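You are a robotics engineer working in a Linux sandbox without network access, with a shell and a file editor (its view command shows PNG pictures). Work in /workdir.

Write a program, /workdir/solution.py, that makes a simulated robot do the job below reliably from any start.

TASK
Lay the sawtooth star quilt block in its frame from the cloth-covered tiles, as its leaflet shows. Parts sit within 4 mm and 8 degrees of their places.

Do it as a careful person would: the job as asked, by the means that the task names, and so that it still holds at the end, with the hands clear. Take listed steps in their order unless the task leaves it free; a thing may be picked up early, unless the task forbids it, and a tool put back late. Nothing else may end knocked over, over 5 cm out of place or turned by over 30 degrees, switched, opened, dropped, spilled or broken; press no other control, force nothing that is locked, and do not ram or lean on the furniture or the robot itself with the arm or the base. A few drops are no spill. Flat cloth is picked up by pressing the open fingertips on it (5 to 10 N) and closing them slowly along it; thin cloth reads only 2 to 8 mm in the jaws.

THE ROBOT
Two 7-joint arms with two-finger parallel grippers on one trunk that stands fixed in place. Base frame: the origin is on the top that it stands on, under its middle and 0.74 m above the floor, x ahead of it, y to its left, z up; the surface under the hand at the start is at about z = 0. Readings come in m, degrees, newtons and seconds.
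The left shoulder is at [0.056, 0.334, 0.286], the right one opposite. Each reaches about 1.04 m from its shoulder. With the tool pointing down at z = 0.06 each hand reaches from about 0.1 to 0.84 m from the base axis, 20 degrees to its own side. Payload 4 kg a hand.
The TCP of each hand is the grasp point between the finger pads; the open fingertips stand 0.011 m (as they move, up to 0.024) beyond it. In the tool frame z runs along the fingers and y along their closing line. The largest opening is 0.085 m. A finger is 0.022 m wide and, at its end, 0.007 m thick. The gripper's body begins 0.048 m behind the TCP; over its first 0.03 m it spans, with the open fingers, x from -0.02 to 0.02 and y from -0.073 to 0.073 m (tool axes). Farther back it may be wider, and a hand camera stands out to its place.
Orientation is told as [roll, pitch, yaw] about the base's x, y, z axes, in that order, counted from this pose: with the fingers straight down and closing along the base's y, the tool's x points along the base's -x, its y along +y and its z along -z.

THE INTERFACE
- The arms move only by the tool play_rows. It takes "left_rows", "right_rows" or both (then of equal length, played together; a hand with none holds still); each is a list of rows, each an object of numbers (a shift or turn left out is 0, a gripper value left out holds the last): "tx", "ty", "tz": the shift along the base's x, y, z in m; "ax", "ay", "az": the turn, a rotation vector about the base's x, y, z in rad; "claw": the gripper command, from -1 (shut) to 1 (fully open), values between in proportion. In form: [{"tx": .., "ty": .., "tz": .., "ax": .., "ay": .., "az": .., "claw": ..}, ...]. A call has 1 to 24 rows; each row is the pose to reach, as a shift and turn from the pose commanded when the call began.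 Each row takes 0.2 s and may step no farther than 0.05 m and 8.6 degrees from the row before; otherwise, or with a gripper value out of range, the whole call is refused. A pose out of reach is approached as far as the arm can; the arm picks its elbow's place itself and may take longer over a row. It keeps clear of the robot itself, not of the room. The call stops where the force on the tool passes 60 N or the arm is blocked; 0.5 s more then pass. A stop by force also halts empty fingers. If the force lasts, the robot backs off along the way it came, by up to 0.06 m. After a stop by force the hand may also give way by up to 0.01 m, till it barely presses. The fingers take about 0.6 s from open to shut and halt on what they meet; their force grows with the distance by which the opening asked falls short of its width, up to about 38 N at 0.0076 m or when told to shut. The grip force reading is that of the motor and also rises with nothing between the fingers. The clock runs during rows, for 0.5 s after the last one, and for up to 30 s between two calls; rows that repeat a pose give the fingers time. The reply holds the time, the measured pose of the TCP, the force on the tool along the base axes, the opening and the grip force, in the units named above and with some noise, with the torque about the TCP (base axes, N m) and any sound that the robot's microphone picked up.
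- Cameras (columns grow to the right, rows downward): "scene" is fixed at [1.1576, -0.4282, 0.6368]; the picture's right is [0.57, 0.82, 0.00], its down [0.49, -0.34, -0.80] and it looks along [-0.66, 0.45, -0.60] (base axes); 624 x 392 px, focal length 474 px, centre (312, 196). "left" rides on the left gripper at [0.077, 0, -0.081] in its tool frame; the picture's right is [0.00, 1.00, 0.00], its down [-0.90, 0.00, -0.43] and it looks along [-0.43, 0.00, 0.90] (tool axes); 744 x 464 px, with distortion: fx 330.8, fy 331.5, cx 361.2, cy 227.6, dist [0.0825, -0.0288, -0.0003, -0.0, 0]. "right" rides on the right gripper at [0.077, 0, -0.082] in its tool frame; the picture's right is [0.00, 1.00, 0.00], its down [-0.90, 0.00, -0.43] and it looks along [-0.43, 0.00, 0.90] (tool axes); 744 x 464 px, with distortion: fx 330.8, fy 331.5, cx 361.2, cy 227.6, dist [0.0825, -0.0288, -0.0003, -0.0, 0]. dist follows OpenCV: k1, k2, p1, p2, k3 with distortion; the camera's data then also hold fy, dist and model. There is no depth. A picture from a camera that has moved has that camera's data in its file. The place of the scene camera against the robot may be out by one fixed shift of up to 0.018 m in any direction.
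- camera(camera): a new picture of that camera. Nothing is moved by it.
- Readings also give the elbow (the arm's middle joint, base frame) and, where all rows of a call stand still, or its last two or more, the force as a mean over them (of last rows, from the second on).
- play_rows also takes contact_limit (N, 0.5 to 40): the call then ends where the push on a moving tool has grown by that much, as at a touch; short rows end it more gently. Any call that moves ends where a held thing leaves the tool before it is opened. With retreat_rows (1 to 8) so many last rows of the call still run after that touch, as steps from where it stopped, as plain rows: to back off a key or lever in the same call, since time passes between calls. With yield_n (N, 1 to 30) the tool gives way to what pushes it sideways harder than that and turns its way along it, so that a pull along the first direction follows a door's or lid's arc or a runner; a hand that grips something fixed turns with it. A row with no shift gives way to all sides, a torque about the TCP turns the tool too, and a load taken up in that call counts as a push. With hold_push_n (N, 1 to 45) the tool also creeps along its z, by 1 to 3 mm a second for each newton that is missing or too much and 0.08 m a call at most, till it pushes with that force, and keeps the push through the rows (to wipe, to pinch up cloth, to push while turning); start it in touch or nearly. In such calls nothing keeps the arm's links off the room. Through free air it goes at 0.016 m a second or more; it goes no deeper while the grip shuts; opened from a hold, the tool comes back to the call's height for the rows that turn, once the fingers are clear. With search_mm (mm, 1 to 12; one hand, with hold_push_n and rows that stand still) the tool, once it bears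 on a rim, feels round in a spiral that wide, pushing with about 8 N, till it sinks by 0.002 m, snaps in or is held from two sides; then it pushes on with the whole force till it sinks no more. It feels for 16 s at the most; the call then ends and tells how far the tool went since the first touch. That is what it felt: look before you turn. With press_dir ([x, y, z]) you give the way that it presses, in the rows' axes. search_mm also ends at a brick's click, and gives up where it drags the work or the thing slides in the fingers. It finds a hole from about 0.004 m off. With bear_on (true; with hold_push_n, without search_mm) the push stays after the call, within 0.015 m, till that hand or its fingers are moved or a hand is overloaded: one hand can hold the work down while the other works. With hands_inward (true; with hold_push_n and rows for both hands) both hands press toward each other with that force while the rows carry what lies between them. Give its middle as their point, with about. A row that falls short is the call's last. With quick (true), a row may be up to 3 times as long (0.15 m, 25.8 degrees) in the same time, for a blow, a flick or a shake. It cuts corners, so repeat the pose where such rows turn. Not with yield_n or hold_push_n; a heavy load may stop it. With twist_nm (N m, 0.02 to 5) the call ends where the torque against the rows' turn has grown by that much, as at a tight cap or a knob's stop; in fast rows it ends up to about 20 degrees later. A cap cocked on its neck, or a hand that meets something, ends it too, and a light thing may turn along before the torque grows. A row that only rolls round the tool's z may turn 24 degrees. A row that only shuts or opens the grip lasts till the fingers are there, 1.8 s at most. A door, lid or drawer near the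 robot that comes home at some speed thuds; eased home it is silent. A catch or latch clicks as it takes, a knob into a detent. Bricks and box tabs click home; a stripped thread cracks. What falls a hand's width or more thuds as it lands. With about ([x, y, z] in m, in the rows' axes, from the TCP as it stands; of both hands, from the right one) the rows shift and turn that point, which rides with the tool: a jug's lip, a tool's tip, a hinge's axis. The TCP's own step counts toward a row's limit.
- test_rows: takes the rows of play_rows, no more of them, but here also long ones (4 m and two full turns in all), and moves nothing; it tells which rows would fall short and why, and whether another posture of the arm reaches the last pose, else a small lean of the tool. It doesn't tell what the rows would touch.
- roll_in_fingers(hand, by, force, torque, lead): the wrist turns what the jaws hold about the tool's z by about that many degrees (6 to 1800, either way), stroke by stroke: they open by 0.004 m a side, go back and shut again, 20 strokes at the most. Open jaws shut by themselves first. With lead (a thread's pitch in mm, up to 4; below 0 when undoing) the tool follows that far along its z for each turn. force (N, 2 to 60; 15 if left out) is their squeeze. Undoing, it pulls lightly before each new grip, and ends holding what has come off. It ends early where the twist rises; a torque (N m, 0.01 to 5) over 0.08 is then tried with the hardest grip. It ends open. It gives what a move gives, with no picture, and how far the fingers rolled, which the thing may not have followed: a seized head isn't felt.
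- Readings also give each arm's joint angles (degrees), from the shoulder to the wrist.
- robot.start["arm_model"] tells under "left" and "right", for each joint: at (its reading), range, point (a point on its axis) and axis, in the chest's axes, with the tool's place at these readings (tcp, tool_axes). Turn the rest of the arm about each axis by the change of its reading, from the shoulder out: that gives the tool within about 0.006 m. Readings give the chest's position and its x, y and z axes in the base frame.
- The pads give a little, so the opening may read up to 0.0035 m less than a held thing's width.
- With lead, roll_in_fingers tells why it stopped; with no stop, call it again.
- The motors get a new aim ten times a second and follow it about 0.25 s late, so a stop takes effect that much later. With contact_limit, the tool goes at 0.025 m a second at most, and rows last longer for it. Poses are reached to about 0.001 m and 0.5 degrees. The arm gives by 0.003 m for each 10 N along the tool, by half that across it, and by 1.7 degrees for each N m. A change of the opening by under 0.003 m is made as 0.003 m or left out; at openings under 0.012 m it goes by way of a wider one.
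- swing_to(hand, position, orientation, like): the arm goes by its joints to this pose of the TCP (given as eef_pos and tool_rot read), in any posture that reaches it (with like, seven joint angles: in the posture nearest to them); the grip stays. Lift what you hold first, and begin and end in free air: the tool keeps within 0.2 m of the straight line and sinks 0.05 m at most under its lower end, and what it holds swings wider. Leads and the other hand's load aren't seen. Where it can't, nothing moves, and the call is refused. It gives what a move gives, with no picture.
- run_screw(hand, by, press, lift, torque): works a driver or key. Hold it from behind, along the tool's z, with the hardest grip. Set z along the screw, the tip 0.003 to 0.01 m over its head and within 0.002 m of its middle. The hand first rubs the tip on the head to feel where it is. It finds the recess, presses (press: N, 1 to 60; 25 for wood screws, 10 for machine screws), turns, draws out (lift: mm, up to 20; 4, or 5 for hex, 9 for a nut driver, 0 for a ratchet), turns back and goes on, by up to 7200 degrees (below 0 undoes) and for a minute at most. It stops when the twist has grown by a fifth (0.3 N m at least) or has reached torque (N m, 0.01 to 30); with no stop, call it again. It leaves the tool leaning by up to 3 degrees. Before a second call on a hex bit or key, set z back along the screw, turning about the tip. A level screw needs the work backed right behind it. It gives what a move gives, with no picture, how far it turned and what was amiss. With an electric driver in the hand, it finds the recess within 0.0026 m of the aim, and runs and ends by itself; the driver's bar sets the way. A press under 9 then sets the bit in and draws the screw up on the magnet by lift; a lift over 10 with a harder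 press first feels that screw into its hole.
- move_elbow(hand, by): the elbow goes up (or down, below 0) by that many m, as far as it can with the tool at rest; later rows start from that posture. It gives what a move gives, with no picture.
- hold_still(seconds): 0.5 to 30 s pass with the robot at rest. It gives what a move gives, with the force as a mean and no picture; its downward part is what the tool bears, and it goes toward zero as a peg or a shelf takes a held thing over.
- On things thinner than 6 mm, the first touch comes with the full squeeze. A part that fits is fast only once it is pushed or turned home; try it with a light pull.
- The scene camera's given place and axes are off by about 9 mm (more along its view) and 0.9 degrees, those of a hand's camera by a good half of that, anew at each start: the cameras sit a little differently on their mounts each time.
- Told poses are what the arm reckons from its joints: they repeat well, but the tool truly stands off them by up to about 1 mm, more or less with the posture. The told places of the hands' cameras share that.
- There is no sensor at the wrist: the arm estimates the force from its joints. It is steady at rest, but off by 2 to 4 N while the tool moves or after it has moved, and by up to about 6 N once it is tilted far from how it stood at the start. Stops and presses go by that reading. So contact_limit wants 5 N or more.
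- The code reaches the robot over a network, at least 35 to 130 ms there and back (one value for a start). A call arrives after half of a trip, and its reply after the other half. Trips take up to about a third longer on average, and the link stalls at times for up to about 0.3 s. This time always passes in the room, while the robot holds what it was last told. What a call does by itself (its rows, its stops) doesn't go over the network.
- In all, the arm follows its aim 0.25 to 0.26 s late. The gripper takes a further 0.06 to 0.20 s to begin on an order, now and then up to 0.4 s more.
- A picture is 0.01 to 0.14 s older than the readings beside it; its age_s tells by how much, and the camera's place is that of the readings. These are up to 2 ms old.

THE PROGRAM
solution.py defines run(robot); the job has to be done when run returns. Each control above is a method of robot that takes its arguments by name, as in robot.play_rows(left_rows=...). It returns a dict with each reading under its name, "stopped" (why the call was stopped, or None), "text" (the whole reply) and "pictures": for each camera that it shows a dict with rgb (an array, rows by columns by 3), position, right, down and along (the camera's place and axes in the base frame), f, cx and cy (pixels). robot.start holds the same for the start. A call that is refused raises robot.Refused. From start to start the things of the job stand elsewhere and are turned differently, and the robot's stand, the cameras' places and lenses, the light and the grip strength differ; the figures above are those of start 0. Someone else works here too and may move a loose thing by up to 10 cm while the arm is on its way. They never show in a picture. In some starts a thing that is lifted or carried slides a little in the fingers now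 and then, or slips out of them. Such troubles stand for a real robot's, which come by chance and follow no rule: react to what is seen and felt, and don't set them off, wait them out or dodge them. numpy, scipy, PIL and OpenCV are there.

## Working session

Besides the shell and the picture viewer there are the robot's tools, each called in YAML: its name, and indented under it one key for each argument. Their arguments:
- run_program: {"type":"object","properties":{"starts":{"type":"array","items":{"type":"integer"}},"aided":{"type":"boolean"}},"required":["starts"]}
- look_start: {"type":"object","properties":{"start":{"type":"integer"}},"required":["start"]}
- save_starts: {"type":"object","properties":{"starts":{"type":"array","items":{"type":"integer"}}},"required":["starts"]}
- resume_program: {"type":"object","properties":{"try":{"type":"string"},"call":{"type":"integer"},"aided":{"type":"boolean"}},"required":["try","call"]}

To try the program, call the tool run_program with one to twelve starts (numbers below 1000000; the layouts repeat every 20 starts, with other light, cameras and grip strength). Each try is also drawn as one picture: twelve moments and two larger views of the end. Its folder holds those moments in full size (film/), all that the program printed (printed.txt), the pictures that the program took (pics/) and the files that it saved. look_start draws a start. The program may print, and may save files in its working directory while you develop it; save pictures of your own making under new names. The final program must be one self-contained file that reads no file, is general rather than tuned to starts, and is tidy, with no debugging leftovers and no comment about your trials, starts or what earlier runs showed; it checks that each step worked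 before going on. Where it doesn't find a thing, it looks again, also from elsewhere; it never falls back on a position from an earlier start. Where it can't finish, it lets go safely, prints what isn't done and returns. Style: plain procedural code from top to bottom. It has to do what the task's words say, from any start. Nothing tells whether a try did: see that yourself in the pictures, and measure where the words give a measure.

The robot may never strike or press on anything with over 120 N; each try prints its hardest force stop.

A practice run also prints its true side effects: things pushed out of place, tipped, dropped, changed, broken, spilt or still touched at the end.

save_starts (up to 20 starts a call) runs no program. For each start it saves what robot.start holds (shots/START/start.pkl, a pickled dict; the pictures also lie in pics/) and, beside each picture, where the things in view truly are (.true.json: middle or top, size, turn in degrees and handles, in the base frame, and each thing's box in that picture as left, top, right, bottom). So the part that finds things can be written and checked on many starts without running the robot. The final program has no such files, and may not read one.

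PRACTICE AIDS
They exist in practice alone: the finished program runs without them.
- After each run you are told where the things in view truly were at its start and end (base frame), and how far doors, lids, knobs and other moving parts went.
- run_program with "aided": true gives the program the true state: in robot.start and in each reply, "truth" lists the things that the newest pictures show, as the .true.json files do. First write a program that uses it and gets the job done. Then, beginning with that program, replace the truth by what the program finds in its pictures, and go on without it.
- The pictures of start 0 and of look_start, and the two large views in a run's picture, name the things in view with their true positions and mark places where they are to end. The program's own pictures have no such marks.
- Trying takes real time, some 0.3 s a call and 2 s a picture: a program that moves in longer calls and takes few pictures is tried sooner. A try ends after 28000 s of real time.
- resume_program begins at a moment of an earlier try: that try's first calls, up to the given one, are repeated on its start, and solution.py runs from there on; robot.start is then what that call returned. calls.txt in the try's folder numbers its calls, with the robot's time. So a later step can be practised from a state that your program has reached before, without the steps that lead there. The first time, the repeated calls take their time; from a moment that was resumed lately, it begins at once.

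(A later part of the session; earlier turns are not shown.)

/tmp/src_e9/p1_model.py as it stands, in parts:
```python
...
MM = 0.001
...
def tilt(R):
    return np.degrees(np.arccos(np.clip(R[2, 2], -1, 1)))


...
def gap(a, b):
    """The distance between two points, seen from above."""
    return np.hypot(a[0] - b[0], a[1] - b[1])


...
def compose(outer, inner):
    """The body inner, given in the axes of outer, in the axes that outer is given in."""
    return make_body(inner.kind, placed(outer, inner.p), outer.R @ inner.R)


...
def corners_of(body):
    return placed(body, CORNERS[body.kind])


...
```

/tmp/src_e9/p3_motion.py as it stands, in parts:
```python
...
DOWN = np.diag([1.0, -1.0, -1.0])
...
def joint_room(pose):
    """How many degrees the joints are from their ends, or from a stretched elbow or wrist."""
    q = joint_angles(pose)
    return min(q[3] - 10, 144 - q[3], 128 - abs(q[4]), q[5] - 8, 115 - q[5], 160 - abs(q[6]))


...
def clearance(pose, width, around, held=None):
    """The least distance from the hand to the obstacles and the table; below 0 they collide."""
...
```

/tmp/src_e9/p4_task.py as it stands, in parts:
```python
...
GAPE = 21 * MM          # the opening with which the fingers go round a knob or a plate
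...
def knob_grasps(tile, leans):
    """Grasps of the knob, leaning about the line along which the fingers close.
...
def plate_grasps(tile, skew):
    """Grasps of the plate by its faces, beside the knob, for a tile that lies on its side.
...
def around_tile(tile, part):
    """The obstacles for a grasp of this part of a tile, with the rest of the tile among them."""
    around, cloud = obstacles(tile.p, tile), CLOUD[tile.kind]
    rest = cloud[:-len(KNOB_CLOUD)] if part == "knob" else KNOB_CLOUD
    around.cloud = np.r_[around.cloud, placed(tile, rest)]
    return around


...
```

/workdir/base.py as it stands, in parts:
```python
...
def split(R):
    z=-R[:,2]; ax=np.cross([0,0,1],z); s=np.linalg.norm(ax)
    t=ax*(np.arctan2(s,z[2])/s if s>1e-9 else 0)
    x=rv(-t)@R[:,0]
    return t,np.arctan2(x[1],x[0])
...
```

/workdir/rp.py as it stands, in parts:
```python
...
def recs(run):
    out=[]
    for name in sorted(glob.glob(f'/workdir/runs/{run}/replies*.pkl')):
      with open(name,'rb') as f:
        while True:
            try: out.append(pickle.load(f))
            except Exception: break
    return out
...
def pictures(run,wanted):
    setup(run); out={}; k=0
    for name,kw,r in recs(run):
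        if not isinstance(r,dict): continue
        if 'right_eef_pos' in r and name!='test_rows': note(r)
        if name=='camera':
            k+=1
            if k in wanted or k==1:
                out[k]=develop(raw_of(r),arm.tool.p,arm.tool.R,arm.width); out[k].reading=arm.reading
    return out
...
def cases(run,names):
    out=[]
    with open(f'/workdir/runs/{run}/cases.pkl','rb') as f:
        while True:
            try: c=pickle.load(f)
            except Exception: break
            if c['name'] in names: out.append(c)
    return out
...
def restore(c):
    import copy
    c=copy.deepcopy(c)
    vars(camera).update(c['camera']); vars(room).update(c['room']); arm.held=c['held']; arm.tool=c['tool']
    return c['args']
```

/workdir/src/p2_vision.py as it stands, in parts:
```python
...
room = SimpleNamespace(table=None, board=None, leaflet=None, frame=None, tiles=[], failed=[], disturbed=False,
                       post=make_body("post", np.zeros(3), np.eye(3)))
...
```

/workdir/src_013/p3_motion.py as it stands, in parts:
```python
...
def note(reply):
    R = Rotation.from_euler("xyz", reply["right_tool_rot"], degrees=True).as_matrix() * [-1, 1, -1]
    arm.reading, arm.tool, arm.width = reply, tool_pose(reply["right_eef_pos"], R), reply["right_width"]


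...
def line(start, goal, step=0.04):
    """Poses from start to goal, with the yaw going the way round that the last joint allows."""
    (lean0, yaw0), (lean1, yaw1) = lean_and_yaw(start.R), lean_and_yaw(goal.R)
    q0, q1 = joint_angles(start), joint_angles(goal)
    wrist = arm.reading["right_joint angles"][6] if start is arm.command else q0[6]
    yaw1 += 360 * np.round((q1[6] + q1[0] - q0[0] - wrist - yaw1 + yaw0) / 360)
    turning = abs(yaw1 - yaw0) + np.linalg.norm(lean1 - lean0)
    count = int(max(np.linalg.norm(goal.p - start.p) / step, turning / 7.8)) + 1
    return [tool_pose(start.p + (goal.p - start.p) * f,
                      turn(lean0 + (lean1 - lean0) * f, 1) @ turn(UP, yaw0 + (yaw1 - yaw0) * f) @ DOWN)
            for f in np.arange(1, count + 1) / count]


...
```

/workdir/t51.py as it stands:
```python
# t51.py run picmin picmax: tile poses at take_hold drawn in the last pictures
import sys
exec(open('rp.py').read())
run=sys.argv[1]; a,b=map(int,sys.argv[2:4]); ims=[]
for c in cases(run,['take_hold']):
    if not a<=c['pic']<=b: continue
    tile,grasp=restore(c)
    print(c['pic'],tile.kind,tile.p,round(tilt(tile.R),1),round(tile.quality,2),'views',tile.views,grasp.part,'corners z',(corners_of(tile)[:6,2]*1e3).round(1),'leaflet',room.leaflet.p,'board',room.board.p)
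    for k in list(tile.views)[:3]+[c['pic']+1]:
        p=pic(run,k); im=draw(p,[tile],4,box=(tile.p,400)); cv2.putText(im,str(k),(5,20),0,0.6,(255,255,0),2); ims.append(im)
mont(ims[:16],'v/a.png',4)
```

```bash
cd /workdir && cat > t59.py <<'EOF'
exec(open('rp.py').read())
R=recs('015_start284')
for i in range(392,403):
    name,kw,r=R[i]
    if isinstance(r,dict) and 'right_joint angles' in r:
        print(i,name,r['right_eef_pos'],r['right_tool_rot'],r['right_joint angles'],r['right_elbow'],r['stopped'])
        if name!='camera': print('    ',r['text'][:330].replace('\n',' '))
EOF
python t59.py
```

```text
392 play_rows [0.1258, -0.0029, 0.0456] [0.2, -40.0, -125.7] [71.9, 53.2, 4.0, 90.9, -12.4, 75.6, -6.6] [0.17, -0.011, 0.537] None
     time: 571.9 left_eef_pos: [0.2, 0.6202, 0.3901] left_tool_rot: [-0.2, -0.1, -120.1] left_contact_force: [-1.8, -1.5, 1.0] left_mean force: [-1.8, -1.56, 0.98] left_torque: [0.14, -0.41, -0.1] left_width: 0.0852 left_gripper_force: 0.1 left_joint angles: [-67.6, 1.2, -3.4, 90.1, 0.2, 88.8, 4.3] left_elbow: [0.0579, 0.3402, 0.7068
393 play_rows [0.1264, -0.004, 0.0938] [0.2, -40.0, -125.7] [71.8, 48.1, 3.8, 90.6, -11.7, 81.0, -7.9] [0.163, -0.0339, 0.5669] None
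     time: 573.4 left_eef_pos: [0.2, 0.6202, 0.3901] left_tool_rot: [-0.2, -0.1, -120.1] left_contact_force: [-1.8, -1.5, 1.0] left_torque: [0.14, -0.41, -0.1] left_width: 0.0852 left_gripper_force: 0.1 left_joint angles: [-67.6, 1.2, -3.4, 90.1, 0.2, 88.8, 4.3] left_elbow: [0.0579, 0.3402, 0.7068] right_eef_pos: [0.1264, -0.004, 0.0
395 play_rows [0.3662, 0.1301, 0.0875] [0.4, 59.2, 159.2] [101.4, 63.9, 32.3, 82.4, 33.4, 59.2, -125.5] [-0.009, 0.0429, 0.4681] None
     time: 579.1 left_eef_pos: [0.2, 0.6202, 0.3901] left_tool_rot: [-0.2, 0.0, -120.1] left_contact_force: [-1.8, -1.6, 1.1] left_torque: [0.14, -0.41, -0.1] left_width: 0.0852 left_gripper_force: 0.0 left_joint angles: [-67.6, 1.2, -3.4, 90.1, 0.2, 88.8, 4.3] left_elbow: [0.0579, 0.3402, 0.7068] right_eef_pos: [0.3662, 0.1301, 0.08
396 play_rows [0.366, 0.13, 0.0386] [0.5, 59.1, 159.2] [101.0, 69.4, 31.8, 80.9, 32.3, 56.7, -128.4] [-0.009, 0.0591, 0.431] stopped in row 13 (right hand): the force on the tool changed by as much as was asked; the commanded pose now lies on the row's line, as far along as the tool got
     time: 582.2 left_eef_pos: [0.2, 0.6202, 0.3901] left_tool_rot: [-0.2, -0.1, -120.1] left_contact_force: [-1.8, -1.6, 1.1] left_torque: [0.14, -0.4, -0.09] left_width: 0.0852 left_gripper_force: 0.0 left_joint angles: [-67.6, 1.2, -3.4, 90.1, 0.2, 88.8, 4.3] left_elbow: [0.0579, 0.3402, 0.7068] right_eef_pos: [0.366, 0.13, 0.0386
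397 play_rows [0.3659, 0.13, 0.0385] [0.5, 59.1, 159.2] [101.0, 69.4, 31.8, 80.9, 32.3, 56.7, -128.4] [-0.0089, 0.0591, 0.4301] None
     time: 583.8 left_eef_pos: [0.2, 0.6202, 0.3901] left_tool_rot: [-0.2, -0.1, -120.1] left_contact_force: [-1.8, -1.6, 1.1] left_mean force: [-1.79, -1.57, 1.09] left_torque: [0.15, -0.4, -0.09] left_width: 0.0852 left_gripper_force: 0.1 left_joint angles: [-67.6, 1.2, -3.4, 90.1, 0.2, 88.8, 4.3] left_elbow: [0.0579, 0.3402, 0.706
398 play_rows [0.3394, 0.1401, 0.0556] [0.5, 59.1, 159.2] [101.5, 67.1, 27.9, 79.4, 34.5, 62.0, -129.8] [-0.0121, 0.0521, 0.4469] None
     time: 585.1 left_eef_pos: [0.2, 0.6202, 0.3901] left_tool_rot: [-0.2, -0.1, -120.1] left_contact_force: [-1.8, -1.6, 1.1] left_torque: [0.15, -0.4, -0.1] left_width: 0.0852 left_gripper_force: 0.1 left_joint angles: [-67.6, 1.2, -3.4, 90.1, 0.2, 88.8, 4.3] left_elbow: [0.0579, 0.3402, 0.7068] right_eef_pos: [0.3394, 0.1401, 0.05
399 play_rows [0.3394, 0.1402, 0.0556] [0.5, 59.1, 159.2] [101.5, 67.1, 27.9, 79.4, 34.5, 62.0, -129.8] [-0.0121, 0.0521, 0.4469] None
     time: 585.9 left_eef_pos: [0.2, 0.6202, 0.3901] left_tool_rot: [-0.2, -0.1, -120.1] left_contact_force: [-1.8, -1.6, 1.1] left_torque: [0.14, -0.4, -0.1] left_width: 0.0852 left_gripper_force: 0.0 left_joint angles: [-67.6, 1.2, -3.4, 90.1, 0.2, 88.8, 4.3] left_elbow: [0.0579, 0.3402, 0.7068] right_eef_pos: [0.3394, 0.1402, 0.05
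400 play_rows [0.3394, 0.1402, 0.0555] [0.5, 59.1, 159.2] [101.5, 67.1, 27.9, 79.4, 34.5, 62.0, -129.8] [-0.0121, 0.0521, 0.4469] None
     time: 586.9 left_eef_pos: [0.2, 0.6202, 0.3901] left_tool_rot: [-0.2, -0.1, -120.1] left_contact_force: [-1.8, -1.6, 1.1] left_torque: [0.14, -0.4, -0.1] left_width: 0.0852 left_gripper_force: 0.0 left_joint angles: [-67.6, 1.2, -3.4, 90.1, 0.2, 88.8, 4.3] left_elbow: [0.0579, 0.3402, 0.7068] right_eef_pos: [0.3394, 0.1402, 0.05
401 play_rows [0.3394, 0.1402, 0.0555] [0.5, 59.1, 159.2] [101.5, 67.1, 27.9, 79.4, 34.5, 62.0, -129.8] [-0.0121, 0.0521, 0.4469] None
     time: 587.8 left_eef_pos: [0.2, 0.6202, 0.3901] left_tool_rot: [-0.2, -0.1, -120.1] left_contact_force: [-1.8, -1.6, 1.1] left_torque: [0.15, -0.4, -0.09] left_width: 0.0852 left_gripper_force: 0.2 left_joint angles: [-67.6, 1.2, -3.4, 90.1, 0.2, 88.8, 4.3] left_elbow: [0.0579, 0.3402, 0.7068] right_eef_pos: [0.3394, 0.1402, 0.0
402 play_rows [0.3394, 0.1402, 0.0555] [0.5, 59.1, 159.2] [101.5, 67.1, 27.9, 79.4, 34.5, 62.0, -129.8] [-0.0121, 0.0521, 0.4469] None
     time: 588.8 left_eef_pos: [0.2, 0.6202, 0.3901] left_tool_rot: [-0.2, -0.1, -120.1] left_contact_force: [-1.8, -1.6, 1.1] left_mean force: [-1.76, -1.59, 1.13] left_torque: [0.15, -0.4, -0.09] left_width: 0.0852 left_gripper_force: 0.1 left_joint angles: [-67.6, 1.2, -3.4, 90.1, 0.2, 88.8, 4.3] left_elbow: [0.0579, 0.3402, 0.706
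```

```bash
cd /workdir && ls runs/015_start286/pics | sed -n 1,3p; cat t41.py; python t51.py 015_start286 94 101 2>&1 | tail -5
```

```text
000_left.json
000_left.png
000_right.json
# pictures with labels: t41.py run:k ...
import sys
exec(open('rp.py').read())
ims=[]
for a in sys.argv[1:]:
    run,k=a.split(':'); restore(cases(run,['work_on'])[0]); p=pic(run,int(k))
    for im in (p.rgb[...,::-1].copy(),PAL[p.labels]):
        im=cv2.resize(im[60:420,150:590],None,fx=0.95,fy=0.95); cv2.putText(im,a,(5,20),0,0.6,(255,255,0),2); ims.append(im)
mont(ims,'v/a.png',4)
94 red [0.4955 0.0563 0.0359] 60.5 0.85 views [94, 93, 92] plate corners z [46.5 41.8 15.  50.5 45.8 18.9] leaflet [ 0.54    0.2082 -0.    ] board [0.54   0.0353 0.    ]
```

```bash
cd /workdir && python - <<'EOF'
exec(open('rp.py').read())
R=recs('015_start284')
for i in (398,399):
    t=R[i][2]['text']; print(i,[l for l in t.split('\n') if not re.match(r'(left|right|chest|time)',l)], R[i][1]['right_rows'][-1])
EOF
python t51.py 015_start286 92 100 | tail -2; cat t51.py | head -20; python t41.py 015_start286:93 015_start286:95 015_start286:98 015_start286:99 015_start286:100 015_start286:103
```

```text
398 [] {'tx': -0.040050585464809996, 'ty': 0.01564255047222235, 'tz': 0.0255760848990435, 'ax': 4.3824289637368777e-13, 'ay': 1.1192011821807874e-12, 'az': 1.128095113693799e-17}
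399 [] {'tx': -0.026499999999999968, 'ty': 0.010099999999999998, 'tz': 0.017100000000000004, 'ax': 0.0, 'ay': 0.0, 'az': 0.0}
94 red [0.4955 0.0563 0.0359] 60.5 0.85 views [94, 93, 92] plate corners z [46.5 41.8 15.  50.5 45.8 18.9] leaflet [ 0.54    0.2082 -0.    ] board [0.54   0.0353 0.    ]
# t51.py run picmin picmax: tile poses at take_hold drawn in the last pictures
import sys
exec(open('rp.py').read())
run=sys.argv[1]; a,b=map(int,sys.argv[2:4]); ims=[]
for c in cases(run,['take_hold']):
    if not a<=c['pic']<=b: continue
    tile,grasp=restore(c)
    print(c['pic'],tile.kind,tile.p,round(tilt(tile.R),1),round(tile.quality,2),'views',tile.views,grasp.part,'corners z',(corners_of(tile)[:6,2]*1e3).round(1),'leaflet',room.leaflet.p,'board',room.board.p)
    for k in list(tile.views)[:3]+[c['pic']+1]:
        p=pic(run,k); im=draw(p,[tile],4,box=(tile.p,400)); cv2.putText(im,str(k),(5,20),0,0.6,(255,255,0),2); ims.append(im)
mont(ims[:16],'v/a.png',4)
```

View /workdir/v/a.png

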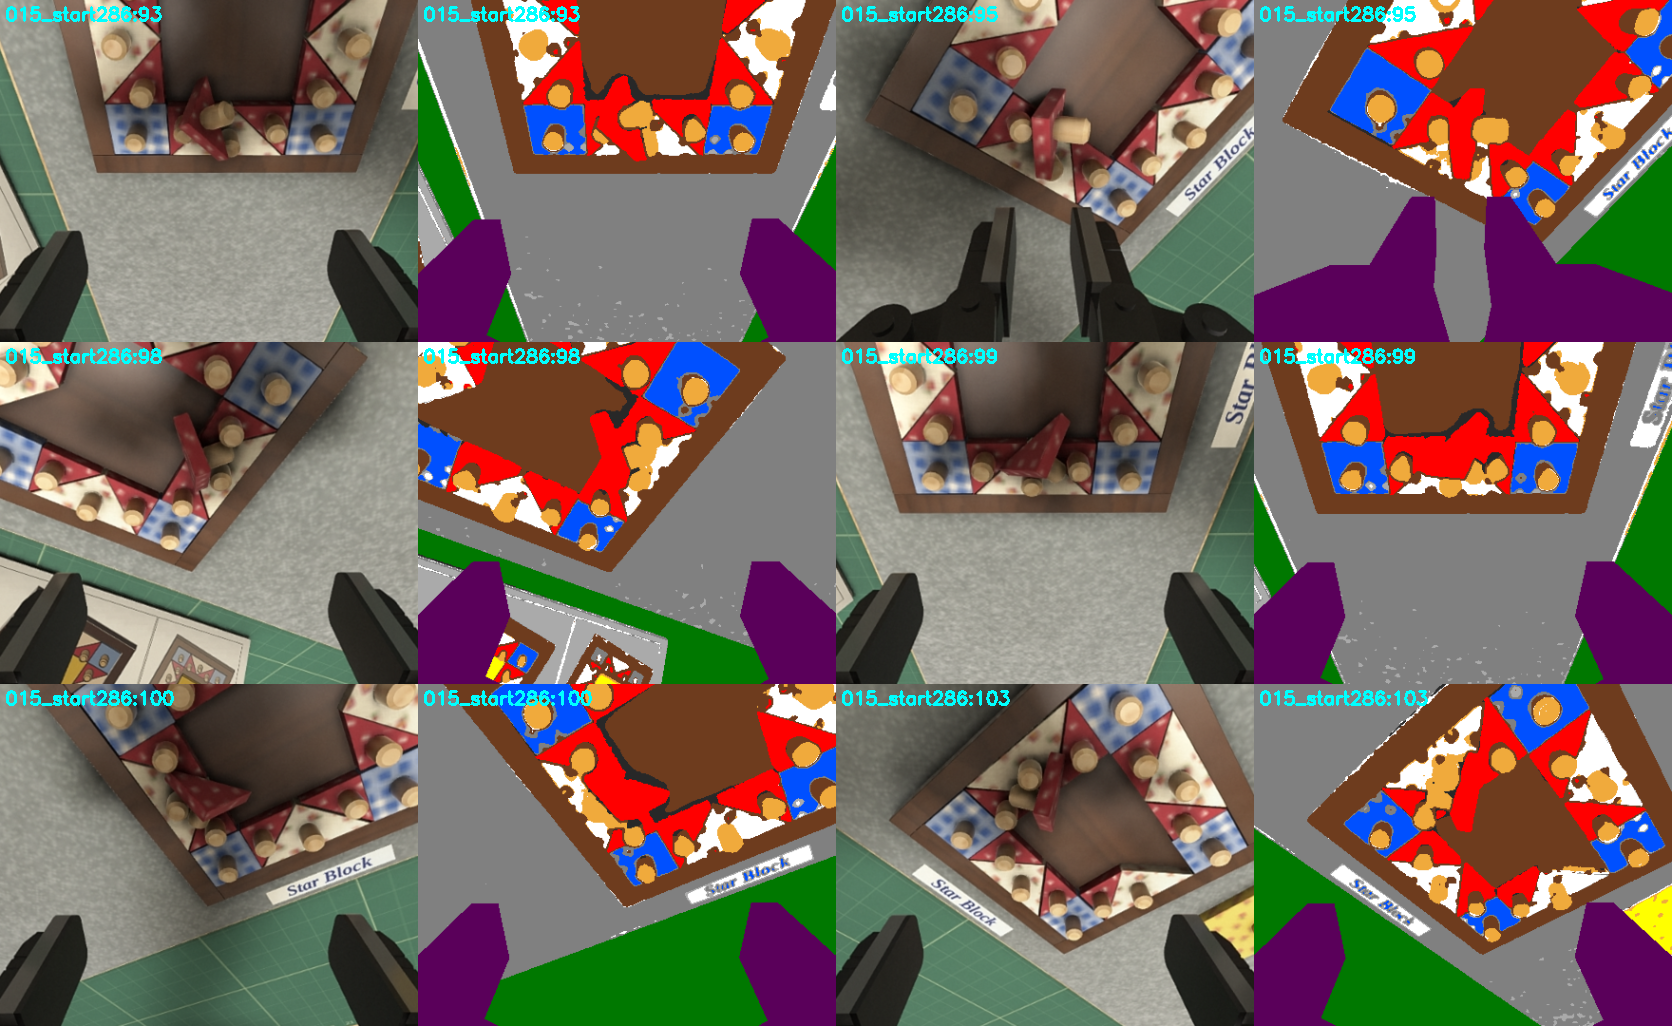

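```bash
cd /workdir && for r in runs/015_*; do grep -A14 "STAGE skew" $r/log.txt | grep -E "STAGE skew|[<!] take_hold" | sed -E 's/^\[ *([0-9.]+) n *[0-9]+ pic *([0-9]+)\] */p\2 /; s/held p.* w([0-9.]+) cpu.*/w\1/' | cut -c1-100 | paste -sd' ' | sed "s/^/${r: -3} /; s/ \(p[0-9]* STAGE\)/\n    \1/g"; done
```

```text
275
    p38 STAGE skew 18 18 p39 < take_hold True cream(734.5,65.3,24.2 yaw109.9 tilt93.5 q0.73) w8.9
    p87 STAGE skew 35 35 p88 < take_hold True red(403.0,136.0,20.6 yaw-11.7 tilt105.4 q0.87) w9.2
    p93 STAGE skew 18 18 p94 < take_hold True red(491.3,-176.5,10.8 yaw-51.0 tilt90.3 q0.73) w9.2
281
    p55 STAGE skew 18 18 p56 < take_hold True cream(680.7,-26.6,23.4 yaw145.6 tilt89.9 q0.94) w9.3
    p90 STAGE skew 35 35 p91 < take_hold True red(806.3,-100.0,18.9 yaw-36.7 tilt91.0 q0.94) w9.3
    p102 STAGE skew 18 18 p103 < take_hold True red(210.6,134.5,18.7 yaw140.2 tilt89.9 q0.85) w9.3
283
    p30 STAGE skew 18 18 p31 < take_hold True blue(523.2,-2.9,33.7 yaw30.3 tilt89.4 q0.65) w9.4
    p61 STAGE skew 18 18 p62 < take_hold True red(437.2,-43.6,18.8 yaw-97.7 tilt89.8 q0.89) w8.6
    p67 STAGE skew 35 35 p68 < take_hold True red(490.2,-179.3,10.9 yaw-98.4 tilt90.4 q0.95) w9.4
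284
    p30 STAGE skew 35 35 p31 < take_hold True blue(394.1,-66.4,26.7 yaw103.6 tilt89.4 q0.70) w9.1
285
    p23 STAGE skew 35 35 p24 < take_hold True blue(517.1,-90.2,27.0 yaw-163.1 tilt89.5 q0.80) w9.2
    p72 STAGE skew 18 18 p73 < take_hold True red(755.8,14.7,18.8 yaw-34.5 tilt90.4 q0.87) w9.2
    p97 STAGE skew 18 18 p98 < take_hold True red(586.8,-148.8,10.8 yaw-52.9 tilt90.4 q0.81) w9.2
286
    p29 STAGE skew 35 35 p30 < take_hold True blue(478.6,-171.0,19.0 yaw-169.0 tilt89.1 q0.76) w9.2
    p44 STAGE skew 18 18 p45 < take_hold True cream(305.1,-82.6,25.5 yaw120.9 tilt119.7 q0.83) w9.2
    p94 STAGE skew 18 18 p95 ! take_hold Setback: the fingers did not shut on the tile as they should
288
    p55 STAGE skew 18 18 p58 < take_hold False cream(576.1,-112.8,22.5 yaw32.4 tilt89.3 q0.49)  cpu9.5
    p61 STAGE skew 18 18 p64 < take_hold False cream(575.9,-108.9,23.6 yaw34.1 tilt88.8 q0.37)  cpu9.1
    p67 STAGE skew 35 35 p68 < take_hold True cream(576.7,-113.4,22.1 yaw33.8 tilt90.3 q0.59) w9.2
289
    p46 STAGE skew 18 18 p47 < take_hold True cream(551.0,-91.1,23.5 yaw142.1 tilt89.7 q0.82) w9.3
    p72 STAGE skew 18 18 p73 < take_hold True red(496.6,82.4,37.7 yaw-106.8 tilt115.1 q0.75) w9.3
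    p93 STAGE skew 35 None p94 < take_hold True red(489.7,-179.9,10.8 yaw-113.4 tilt88.6 q0.64) w12.8
293
    p43 STAGE skew 35 35 p44 ! take_hold Setback: the fingers did not shut on the tile as they should
    p84 STAGE skew 18 None p85 < take_hold True red(571.2,-3.4,23.8 yaw52.8 tilt50.2 q0.71) w12.9
295
    p44 STAGE skew 18 18 p45 < take_hold True cream(708.0,50.3,25.7 yaw-138.6 tilt120.5 q0.90) w9.2
297
    p45 STAGE skew 18 18 p46 < take_hold True cream(554.0,42.8,30.3 yaw142.0 tilt90.0 q0.68) w9.2
    p83 STAGE skew 18 18 p84 < take_hold True red(834.7,-85.9,20.7 yaw-16.8 tilt106.9 q0.90) w9.2
    p97 STAGE skew 35 None p98 < take_hold True red(831.3,-124.9,15.8 yaw-40.6 tilt114.5 q0.84) w8.8
299
    p26 STAGE skew 18 18 p27 < take_hold True blue(850.5,53.0,26.8 yaw-20.2 tilt89.1 q0.67) w9.2
    p65 STAGE skew 35 35 p66 < take_hold True red(575.1,59.8,29.4 yaw-109.1 tilt98.2 q0.91) w9.2
    p78 STAGE skew 18 18 p79 < take_hold True red(479.6,-190.3,10.7 yaw-120.7 tilt89.9 q0.93) w9.2
```

```bash
cd /workdir && cat > t60.py <<'EOF'
exec(open('rp.py').read())
import collections
c=[c for c in cases('015_start286',['add_missing_tiles']) if c['pic']==102][0]; restore(c)
tile=[t for t in room.tiles if tilt(t.R)>50][0]
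print(tile.p,tile.R[:,2],corners_of(tile)[:6].round(4))
for t in room.tiles:
    if gap(t.p,tile.p)<0.05: print(t.kind,t.p)
around={part: around_tile(tile, part) for part in ("knob", "plate")}
for name,G in [('knob',knob_grasps(tile,(-90,-75,-60,-45,45,60,75,90)))]+[(s,plate_grasps(tile,s)) for s in (0,18,-18,35,-35)]:
    best=[]
    for g in G:
        pose=compose(tile,g)
        if tilt(pose.R@DOWN)>62: continue
        best.append((round(clearance(pose,GAPE,around[g.part])*1e3,1),round(clearance(pose,16*MM,around[g.part])*1e3,1),round(joint_room(pose)),round(tilt(pose.R@DOWN)),round(g.cost)))
    print(name,len(best),sorted(best)[::-1][:5])
EOF
OMP_NUM_THREADS=1 python t60.py
```

```text
[0.5014 0.035  0.0375] [-0.701  -0.6568 -0.2777] [[0.4984 0.032  0.052 ]
 [0.4858 0.0559 0.0273]
 [0.5213 0.0182 0.027 ]
 [0.4928 0.0268 0.0498]
 [0.4802 0.0507 0.025 ]
 [0.5157 0.0129 0.0248]]
cream [0.4804 0.0359 0.015 ]
red [0.4907 0.0078 0.015 ]
red [0.4906 0.0631 0.015 ]
red [0.5014 0.035  0.0375]
knob 364 [(np.float64(-5.7), np.float64(-4.6), 37, 54, 114), (np.float64(-5.7), np.float64(-4.6), 37, 54, 114), (np.float64(-6.1), np.float64(-5.6), 37, 54, 87), (np.float64(-6.1), np.float64(-5.6), 37, 54, 87), (np.float64(-6.6), np.float64(-5.3), 32, 46, 114)]
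0 112 [(np.float64(-2.0), np.float64(-1.8), 37, 30, 81), (np.float64(-2.0), np.float64(-1.8), 11, 30, 81), (np.float64(-2.6), np.float64(-2.6), 49, 38, 74), (np.float64(-2.6), np.float64(-2.6), 6, 38, 74), (np.float64(-3.1), np.float64(-2.0), 37, 30, 34)]
18 73 [(np.float64(-0.6), np.float64(0.5), 26, 34, 74), (np.float64(-0.6), np.float64(0.0), 26, 34, 36), (np.float64(-1.6), np.float64(-0.7), 34, 24, 81), (np.float64(-1.9), np.float64(-0.8), 34, 24, 34), (np.float64(-2.0), np.float64(-1.7), 44, 15, 68)]
-18 73 [(np.float64(-0.6), np.float64(0.5), 37, 34, 74), (np.float64(-0.6), np.float64(0.0), 37, 34, 36), (np.float64(-1.6), np.float64(-0.7), 46, 24, 81), (np.float64(-1.9), np.float64(-0.8), 46, 24, 34), (np.float64(-2.0), np.float64(-1.7), 53, 15, 68)]
35 32 [(np.float64(0.2), np.float64(1.4), 6, 37, 74), (np.float64(-0.2), np.float64(0.0), -10, 45, 40), (np.float64(-0.5), np.float64(1.1), 7, 37, 36), (np.float64(-0.6), np.float64(0.1), 16, 29, 81), (np.float64(-1.3), np.float64(-1.3), -11, 53, 38)]
-35 32 [(np.float64(0.2), np.float64(1.4), 6, 37, 74), (np.float64(-0.5), np.float64(1.1), 7, 37, 36), (np.float64(-0.6), np.float64(0.1), 16, 29, 81), (np.float64(-4.5), np.float64(-4.5), -10, 45, 40), (np.float64(-7.2), np.float64(-7.2), -10, 45, 30)]
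```

```bash
cd /workdir; grep -l "fell short" runs/*/printed.txt; sed -n 395,402p runs/015_start284/calls.txt | cut -c1-160; head -3 runs/015_start284/calls.txt | cut -c1-200
```

```text
runs/007_start1/printed.txt
runs/007_start3/printed.txt
runs/015_start284/printed.txt
395 579.1 s play_rows
396 582.2 s play_rows
397 583.8 s play_rows
398 585.1 s play_rows
399 585.9 s play_rows
400 586.9 s play_rows
401 587.8 s play_rows
402 588.8 s play_rows
1 1.8 s play_rows
2 8.8 s swing_to
3 8.9 s test_rows
```

```bash
cd /workdir && cat > solution.py <<'EOF'
def run(robot):
    print("start", robot.start["right_eef_pos"])
    print(robot.test_rows(right_rows=[{"tz": 0.0}])["text"][:300])
    print(robot.test_rows(right_rows=[{"tz": 0.04}])["text"][:300])
    print(robot.test_rows(right_rows=[{"tx": -0.04}])["text"][:300])
    for rows in ([{"tx": 0.04}] * 2, [{"tz": 0.04}] * 2, [{"tx": 0.04}] * 2, [{"tx": -0.04}, {"tx": -0.08}, {"tx": -0.12}, {"tx": -0.12}], [{"tx": 0.04}] * 2, [{"tx": 0.04}] * 2):
        r = robot.play_rows(right_rows=rows)
        print(rows[-1], r["right_eef_pos"], r["right_joint angles"], r["stopped"], r["text"][-200:].replace("\n", " "))
EOF
```

```text
(no output)
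```

resume_program:
  try: "015_start284"
  call: 398

```text
start 284: the program ran to its end; ended at 591 s after 9 calls; force stops 0; side effects: none; picture: runs/016_start284/film.png
truly, at the start (base frame, m): block frame middle [0.54, 0.035, 0.016], turned 0.0 degrees; large square tile middle [0.715, 0.078, 0.021], turned -38.0 degrees; small square tile middle [0.096, 0.141, 0.018], turned -33.0 degrees; large triangle tile middle [0.715, -0.012, 0.021], turned -6.0 degrees; small triangle tile middle [0.112, -0.004, 0.021], turned 104.0 degrees; small triangle tile middle [0.329, -0.163, 0.013], turned -122.0 degrees; small square tile middle [0.164, 0.184, 0.019], turned 42.0 degrees; large triangle tile middle [0.861, -0.099, 0.021], turned 139.0 degrees; small triangle tile middle [0.261, 0.091, 0.021], turned -53.0 degrees; small triangle tile middle [0.262, -0.032, 0.021], turned -3.0 degrees; small square tile middle [0.334, 0.148, 0.021], turned -11.0 degrees; large triangle tile middle [0.931, 0.009, 0.021], turned 129.0 degrees; small triangle tile middle [0.548, 0.177, 0.021], turned -155.0 degrees; small triangle tile middle [0.294, -0.089, 0.021], turned 52.0 degrees; small square tile middle [0.46, 0.171, 0.021], turned -174.0 degrees; large triangle tile middle [0.827, 0.143, 0.021], turned 36.0 degrees
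truly, at the end (base frame, m): block frame middle [0.54, 0.035, 0.016], turned 0.0 degrees; large square tile middle [0.715, 0.078, 0.021], turned -38.0 degrees; small square tile middle [0.482, -0.023, 0.028], turned 90.0 degrees; large triangle tile middle [0.541, -0.023, 0.028], turned 0.0 degrees; small triangle tile middle [0.409, 0.096, 0.021], turned -51.0 degrees; small triangle tile middle [0.561, -0.022, 0.028], turned 179.0 degrees; small square tile middle [0.598, 0.093, 0.028], turned 0.0 degrees; large triangle tile middle [0.598, 0.035, 0.028], turned 90.0 degrees; small triangle tile middle [0.598, 0.055, 0.028], turned -90.0 degrees; small triangle tile middle [0.598, 0.014, 0.028], turned 0.0 degrees; small square tile middle [0.598, -0.023, 0.028], turned 0.0 degrees; large triangle tile middle [0.54, 0.093, 0.028], turned -180.0 degrees; small triangle tile middle [0.521, -0.023, 0.028], turned -91.0 degrees; small triangle tile middle [0.482, 0.016, 0.028], turned 90.0 degrees; small square tile middle [0.482, 0.093, 0.028], turned -180.0 degrees; large triangle tile middle [0.483, 0.035, 0.028], turned -90.0 degrees
start [0.3394, 0.1402, 0.0557]
every row is in reach
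right hand would fall short: row 1 (row 1: the arm would meet the other arm; short by 0.035 m and 0.0 degrees; no clear posture reaches the last pose from here; it does with the tool turned by [7.0, -3.0, 13.0] degrees about the base axes)
right hand would fall short: row 1 (row 1: the arm would meet the other arm; short by 0.04 m and 0.0 degrees; another posture of the arm reaches the last pose)
{'tx': 0.04} [0.3796, 0.1404, 0.0551] [97.8, 67.7, 28.9, 78.4, 35.7, 59.5, -127.8] None ght_elbow: [0.013, 0.0581, 0.443] right joints allow a turn about the tool's z of: [40.0, -320.0] chest position: [0.0002, -0.0, 0.2858] chest axes: [[1.0, 0.0, 0.0], [0.0, 1.0, 0.0], [0.0, 0.0, 1.0]]
{'tz': 0.04} [0.38, 0.1406, 0.0959] [98.2, 63.3, 29.5, 79.4, 36.1, 61.4, -125.0] None ht_elbow: [0.0129, 0.0441, 0.472] right joints allow a turn about the tool's z of: [30.0, -320.0] chest position: [0.0002, -0.0, 0.2858] chest axes: [[1.0, 0.0, 0.0], [0.0, 1.0, 0.0], [0.0, 0.0, 1.0]]
{'tx': 0.04} [0.42, 0.1404, 0.0956] [94.3, 64.0, 30.2, 77.7, 37.0, 59.1, -122.8] None ht_elbow: [0.0381, 0.0491, 0.467] right joints allow a turn about the tool's z of: [60.0, -310.0] chest position: [0.0002, -0.0, 0.2858] chest axes: [[1.0, 0.0, 0.0], [0.0, 1.0, 0.0], [0.0, 0.0, 1.0]]
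{'tx': -0.12} [0.3456, 0.1397, 0.0955] [101.7, 62.9, 29.2, 80.5, 34.8, 63.3, -126.7] None rm; short by 0.006 m and 0.0 degrees) right joints allow a turn about the tool's z of: [0.0, 0.0] chest position: [0.0002, -0.0, 0.2858] chest axes: [[1.0, 0.0, 0.0], [0.0, 1.0, 0.0], [0.0, 0.0, 1.0]]
{'tx': 0.04} [0.3859, 0.1401, 0.0958] [97.8, 63.5, 30.1, 79.2, 35.8, 60.8, -124.4] None ht_elbow: [0.0148, 0.045, 0.4709] right joints allow a turn about the tool's z of: [40.0, -320.0] chest position: [0.0002, -0.0, 0.2858] chest axes: [[1.0, 0.0, 0.0], [0.0, 1.0, 0.0], [0.0, 0.0, 1.0]]
{'tx': 0.04} [0.4257, 0.1402, 0.0959] [94.0, 64.2, 30.8, 77.5, 36.8, 58.6, -122.2] None ht_elbow: [0.0398, 0.0501, 0.466] right joints allow a turn about the tool's z of: [60.0, -310.0] chest position: [0.0002, -0.0, 0.2858] chest axes: [[1.0, 0.0, 0.0], [0.0, 1.0, 0.0], [0.0, 0.0, 1.0]]
```

```bash
cd /workdir && python - <<'EOF'
exec(open('rp.py').read())
R=recs('015_start284')
print(R[398][2]['text'][-520:]); print(R[398][2].keys())
import collections
for run in sorted(glob.glob('runs/01[345]_*')):
    n=[(i,l[:200]) for i,(name,kw,r) in enumerate(recs(run[5:])) if name=='play_rows' and isinstance(r,dict) for l in r['text'].split('\n') if 'short' in l]
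    if n: print(run,len(n),n[:2])
EOF
```

```text
t_contact_force: [1.7, 1.0, 3.8]
right_torque: [-0.13, 0.51, 0.01]
right_width: 0.0305
right_gripper_force: 0.1
right_joint angles: [101.5, 67.1, 27.9, 79.4, 34.5, 62.0, -129.8]
right_elbow: [-0.0121, 0.0521, 0.4469]
right hand out of reach, approached as far as the arm can: row 4 (row 4: the arm would meet the other arm; short by 0.017 m and 0.0 degrees)
right joints allow a turn about the tool's z of: [0.0, 0.0]
chest position: [0.0002, -0.0, 0.2858]
chest axes: [[1.0, 0.0, 0.0], [0.0, 1.0, 0.0], [0.0, 0.0, 1.0]]
dict_keys(['stopped', 'text', 'time', 'left_eef_pos', 'left_tool_rot', 'left_contact_force', 'left_torque', 'left_width', 'left_gripper_force', 'left_joint angles', 'left_elbow', 'right_eef_pos', 'right_tool_rot', 'right_contact_force', 'right_torque', 'right_width', 'right_gripper_force', 'right_joint angles', 'right_elbow', 'right hand out of reach, approached as far as the arm can', "right joints allow a turn about the tool's z of", 'chest position', 'chest axes', 'pictures'])
runs/015_start284 2 [(398, 'right hand out of reach, approached as far as the arm can: row 4 (row 4: the arm would meet the other arm; short by 0.017 m and 0.0 degrees)'), (399, 'right hand out of reach, approached as far as the arm can: row 1 (row 1: the arm would meet the other arm; short by 0.017 m and 0.0 degrees)')]
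```

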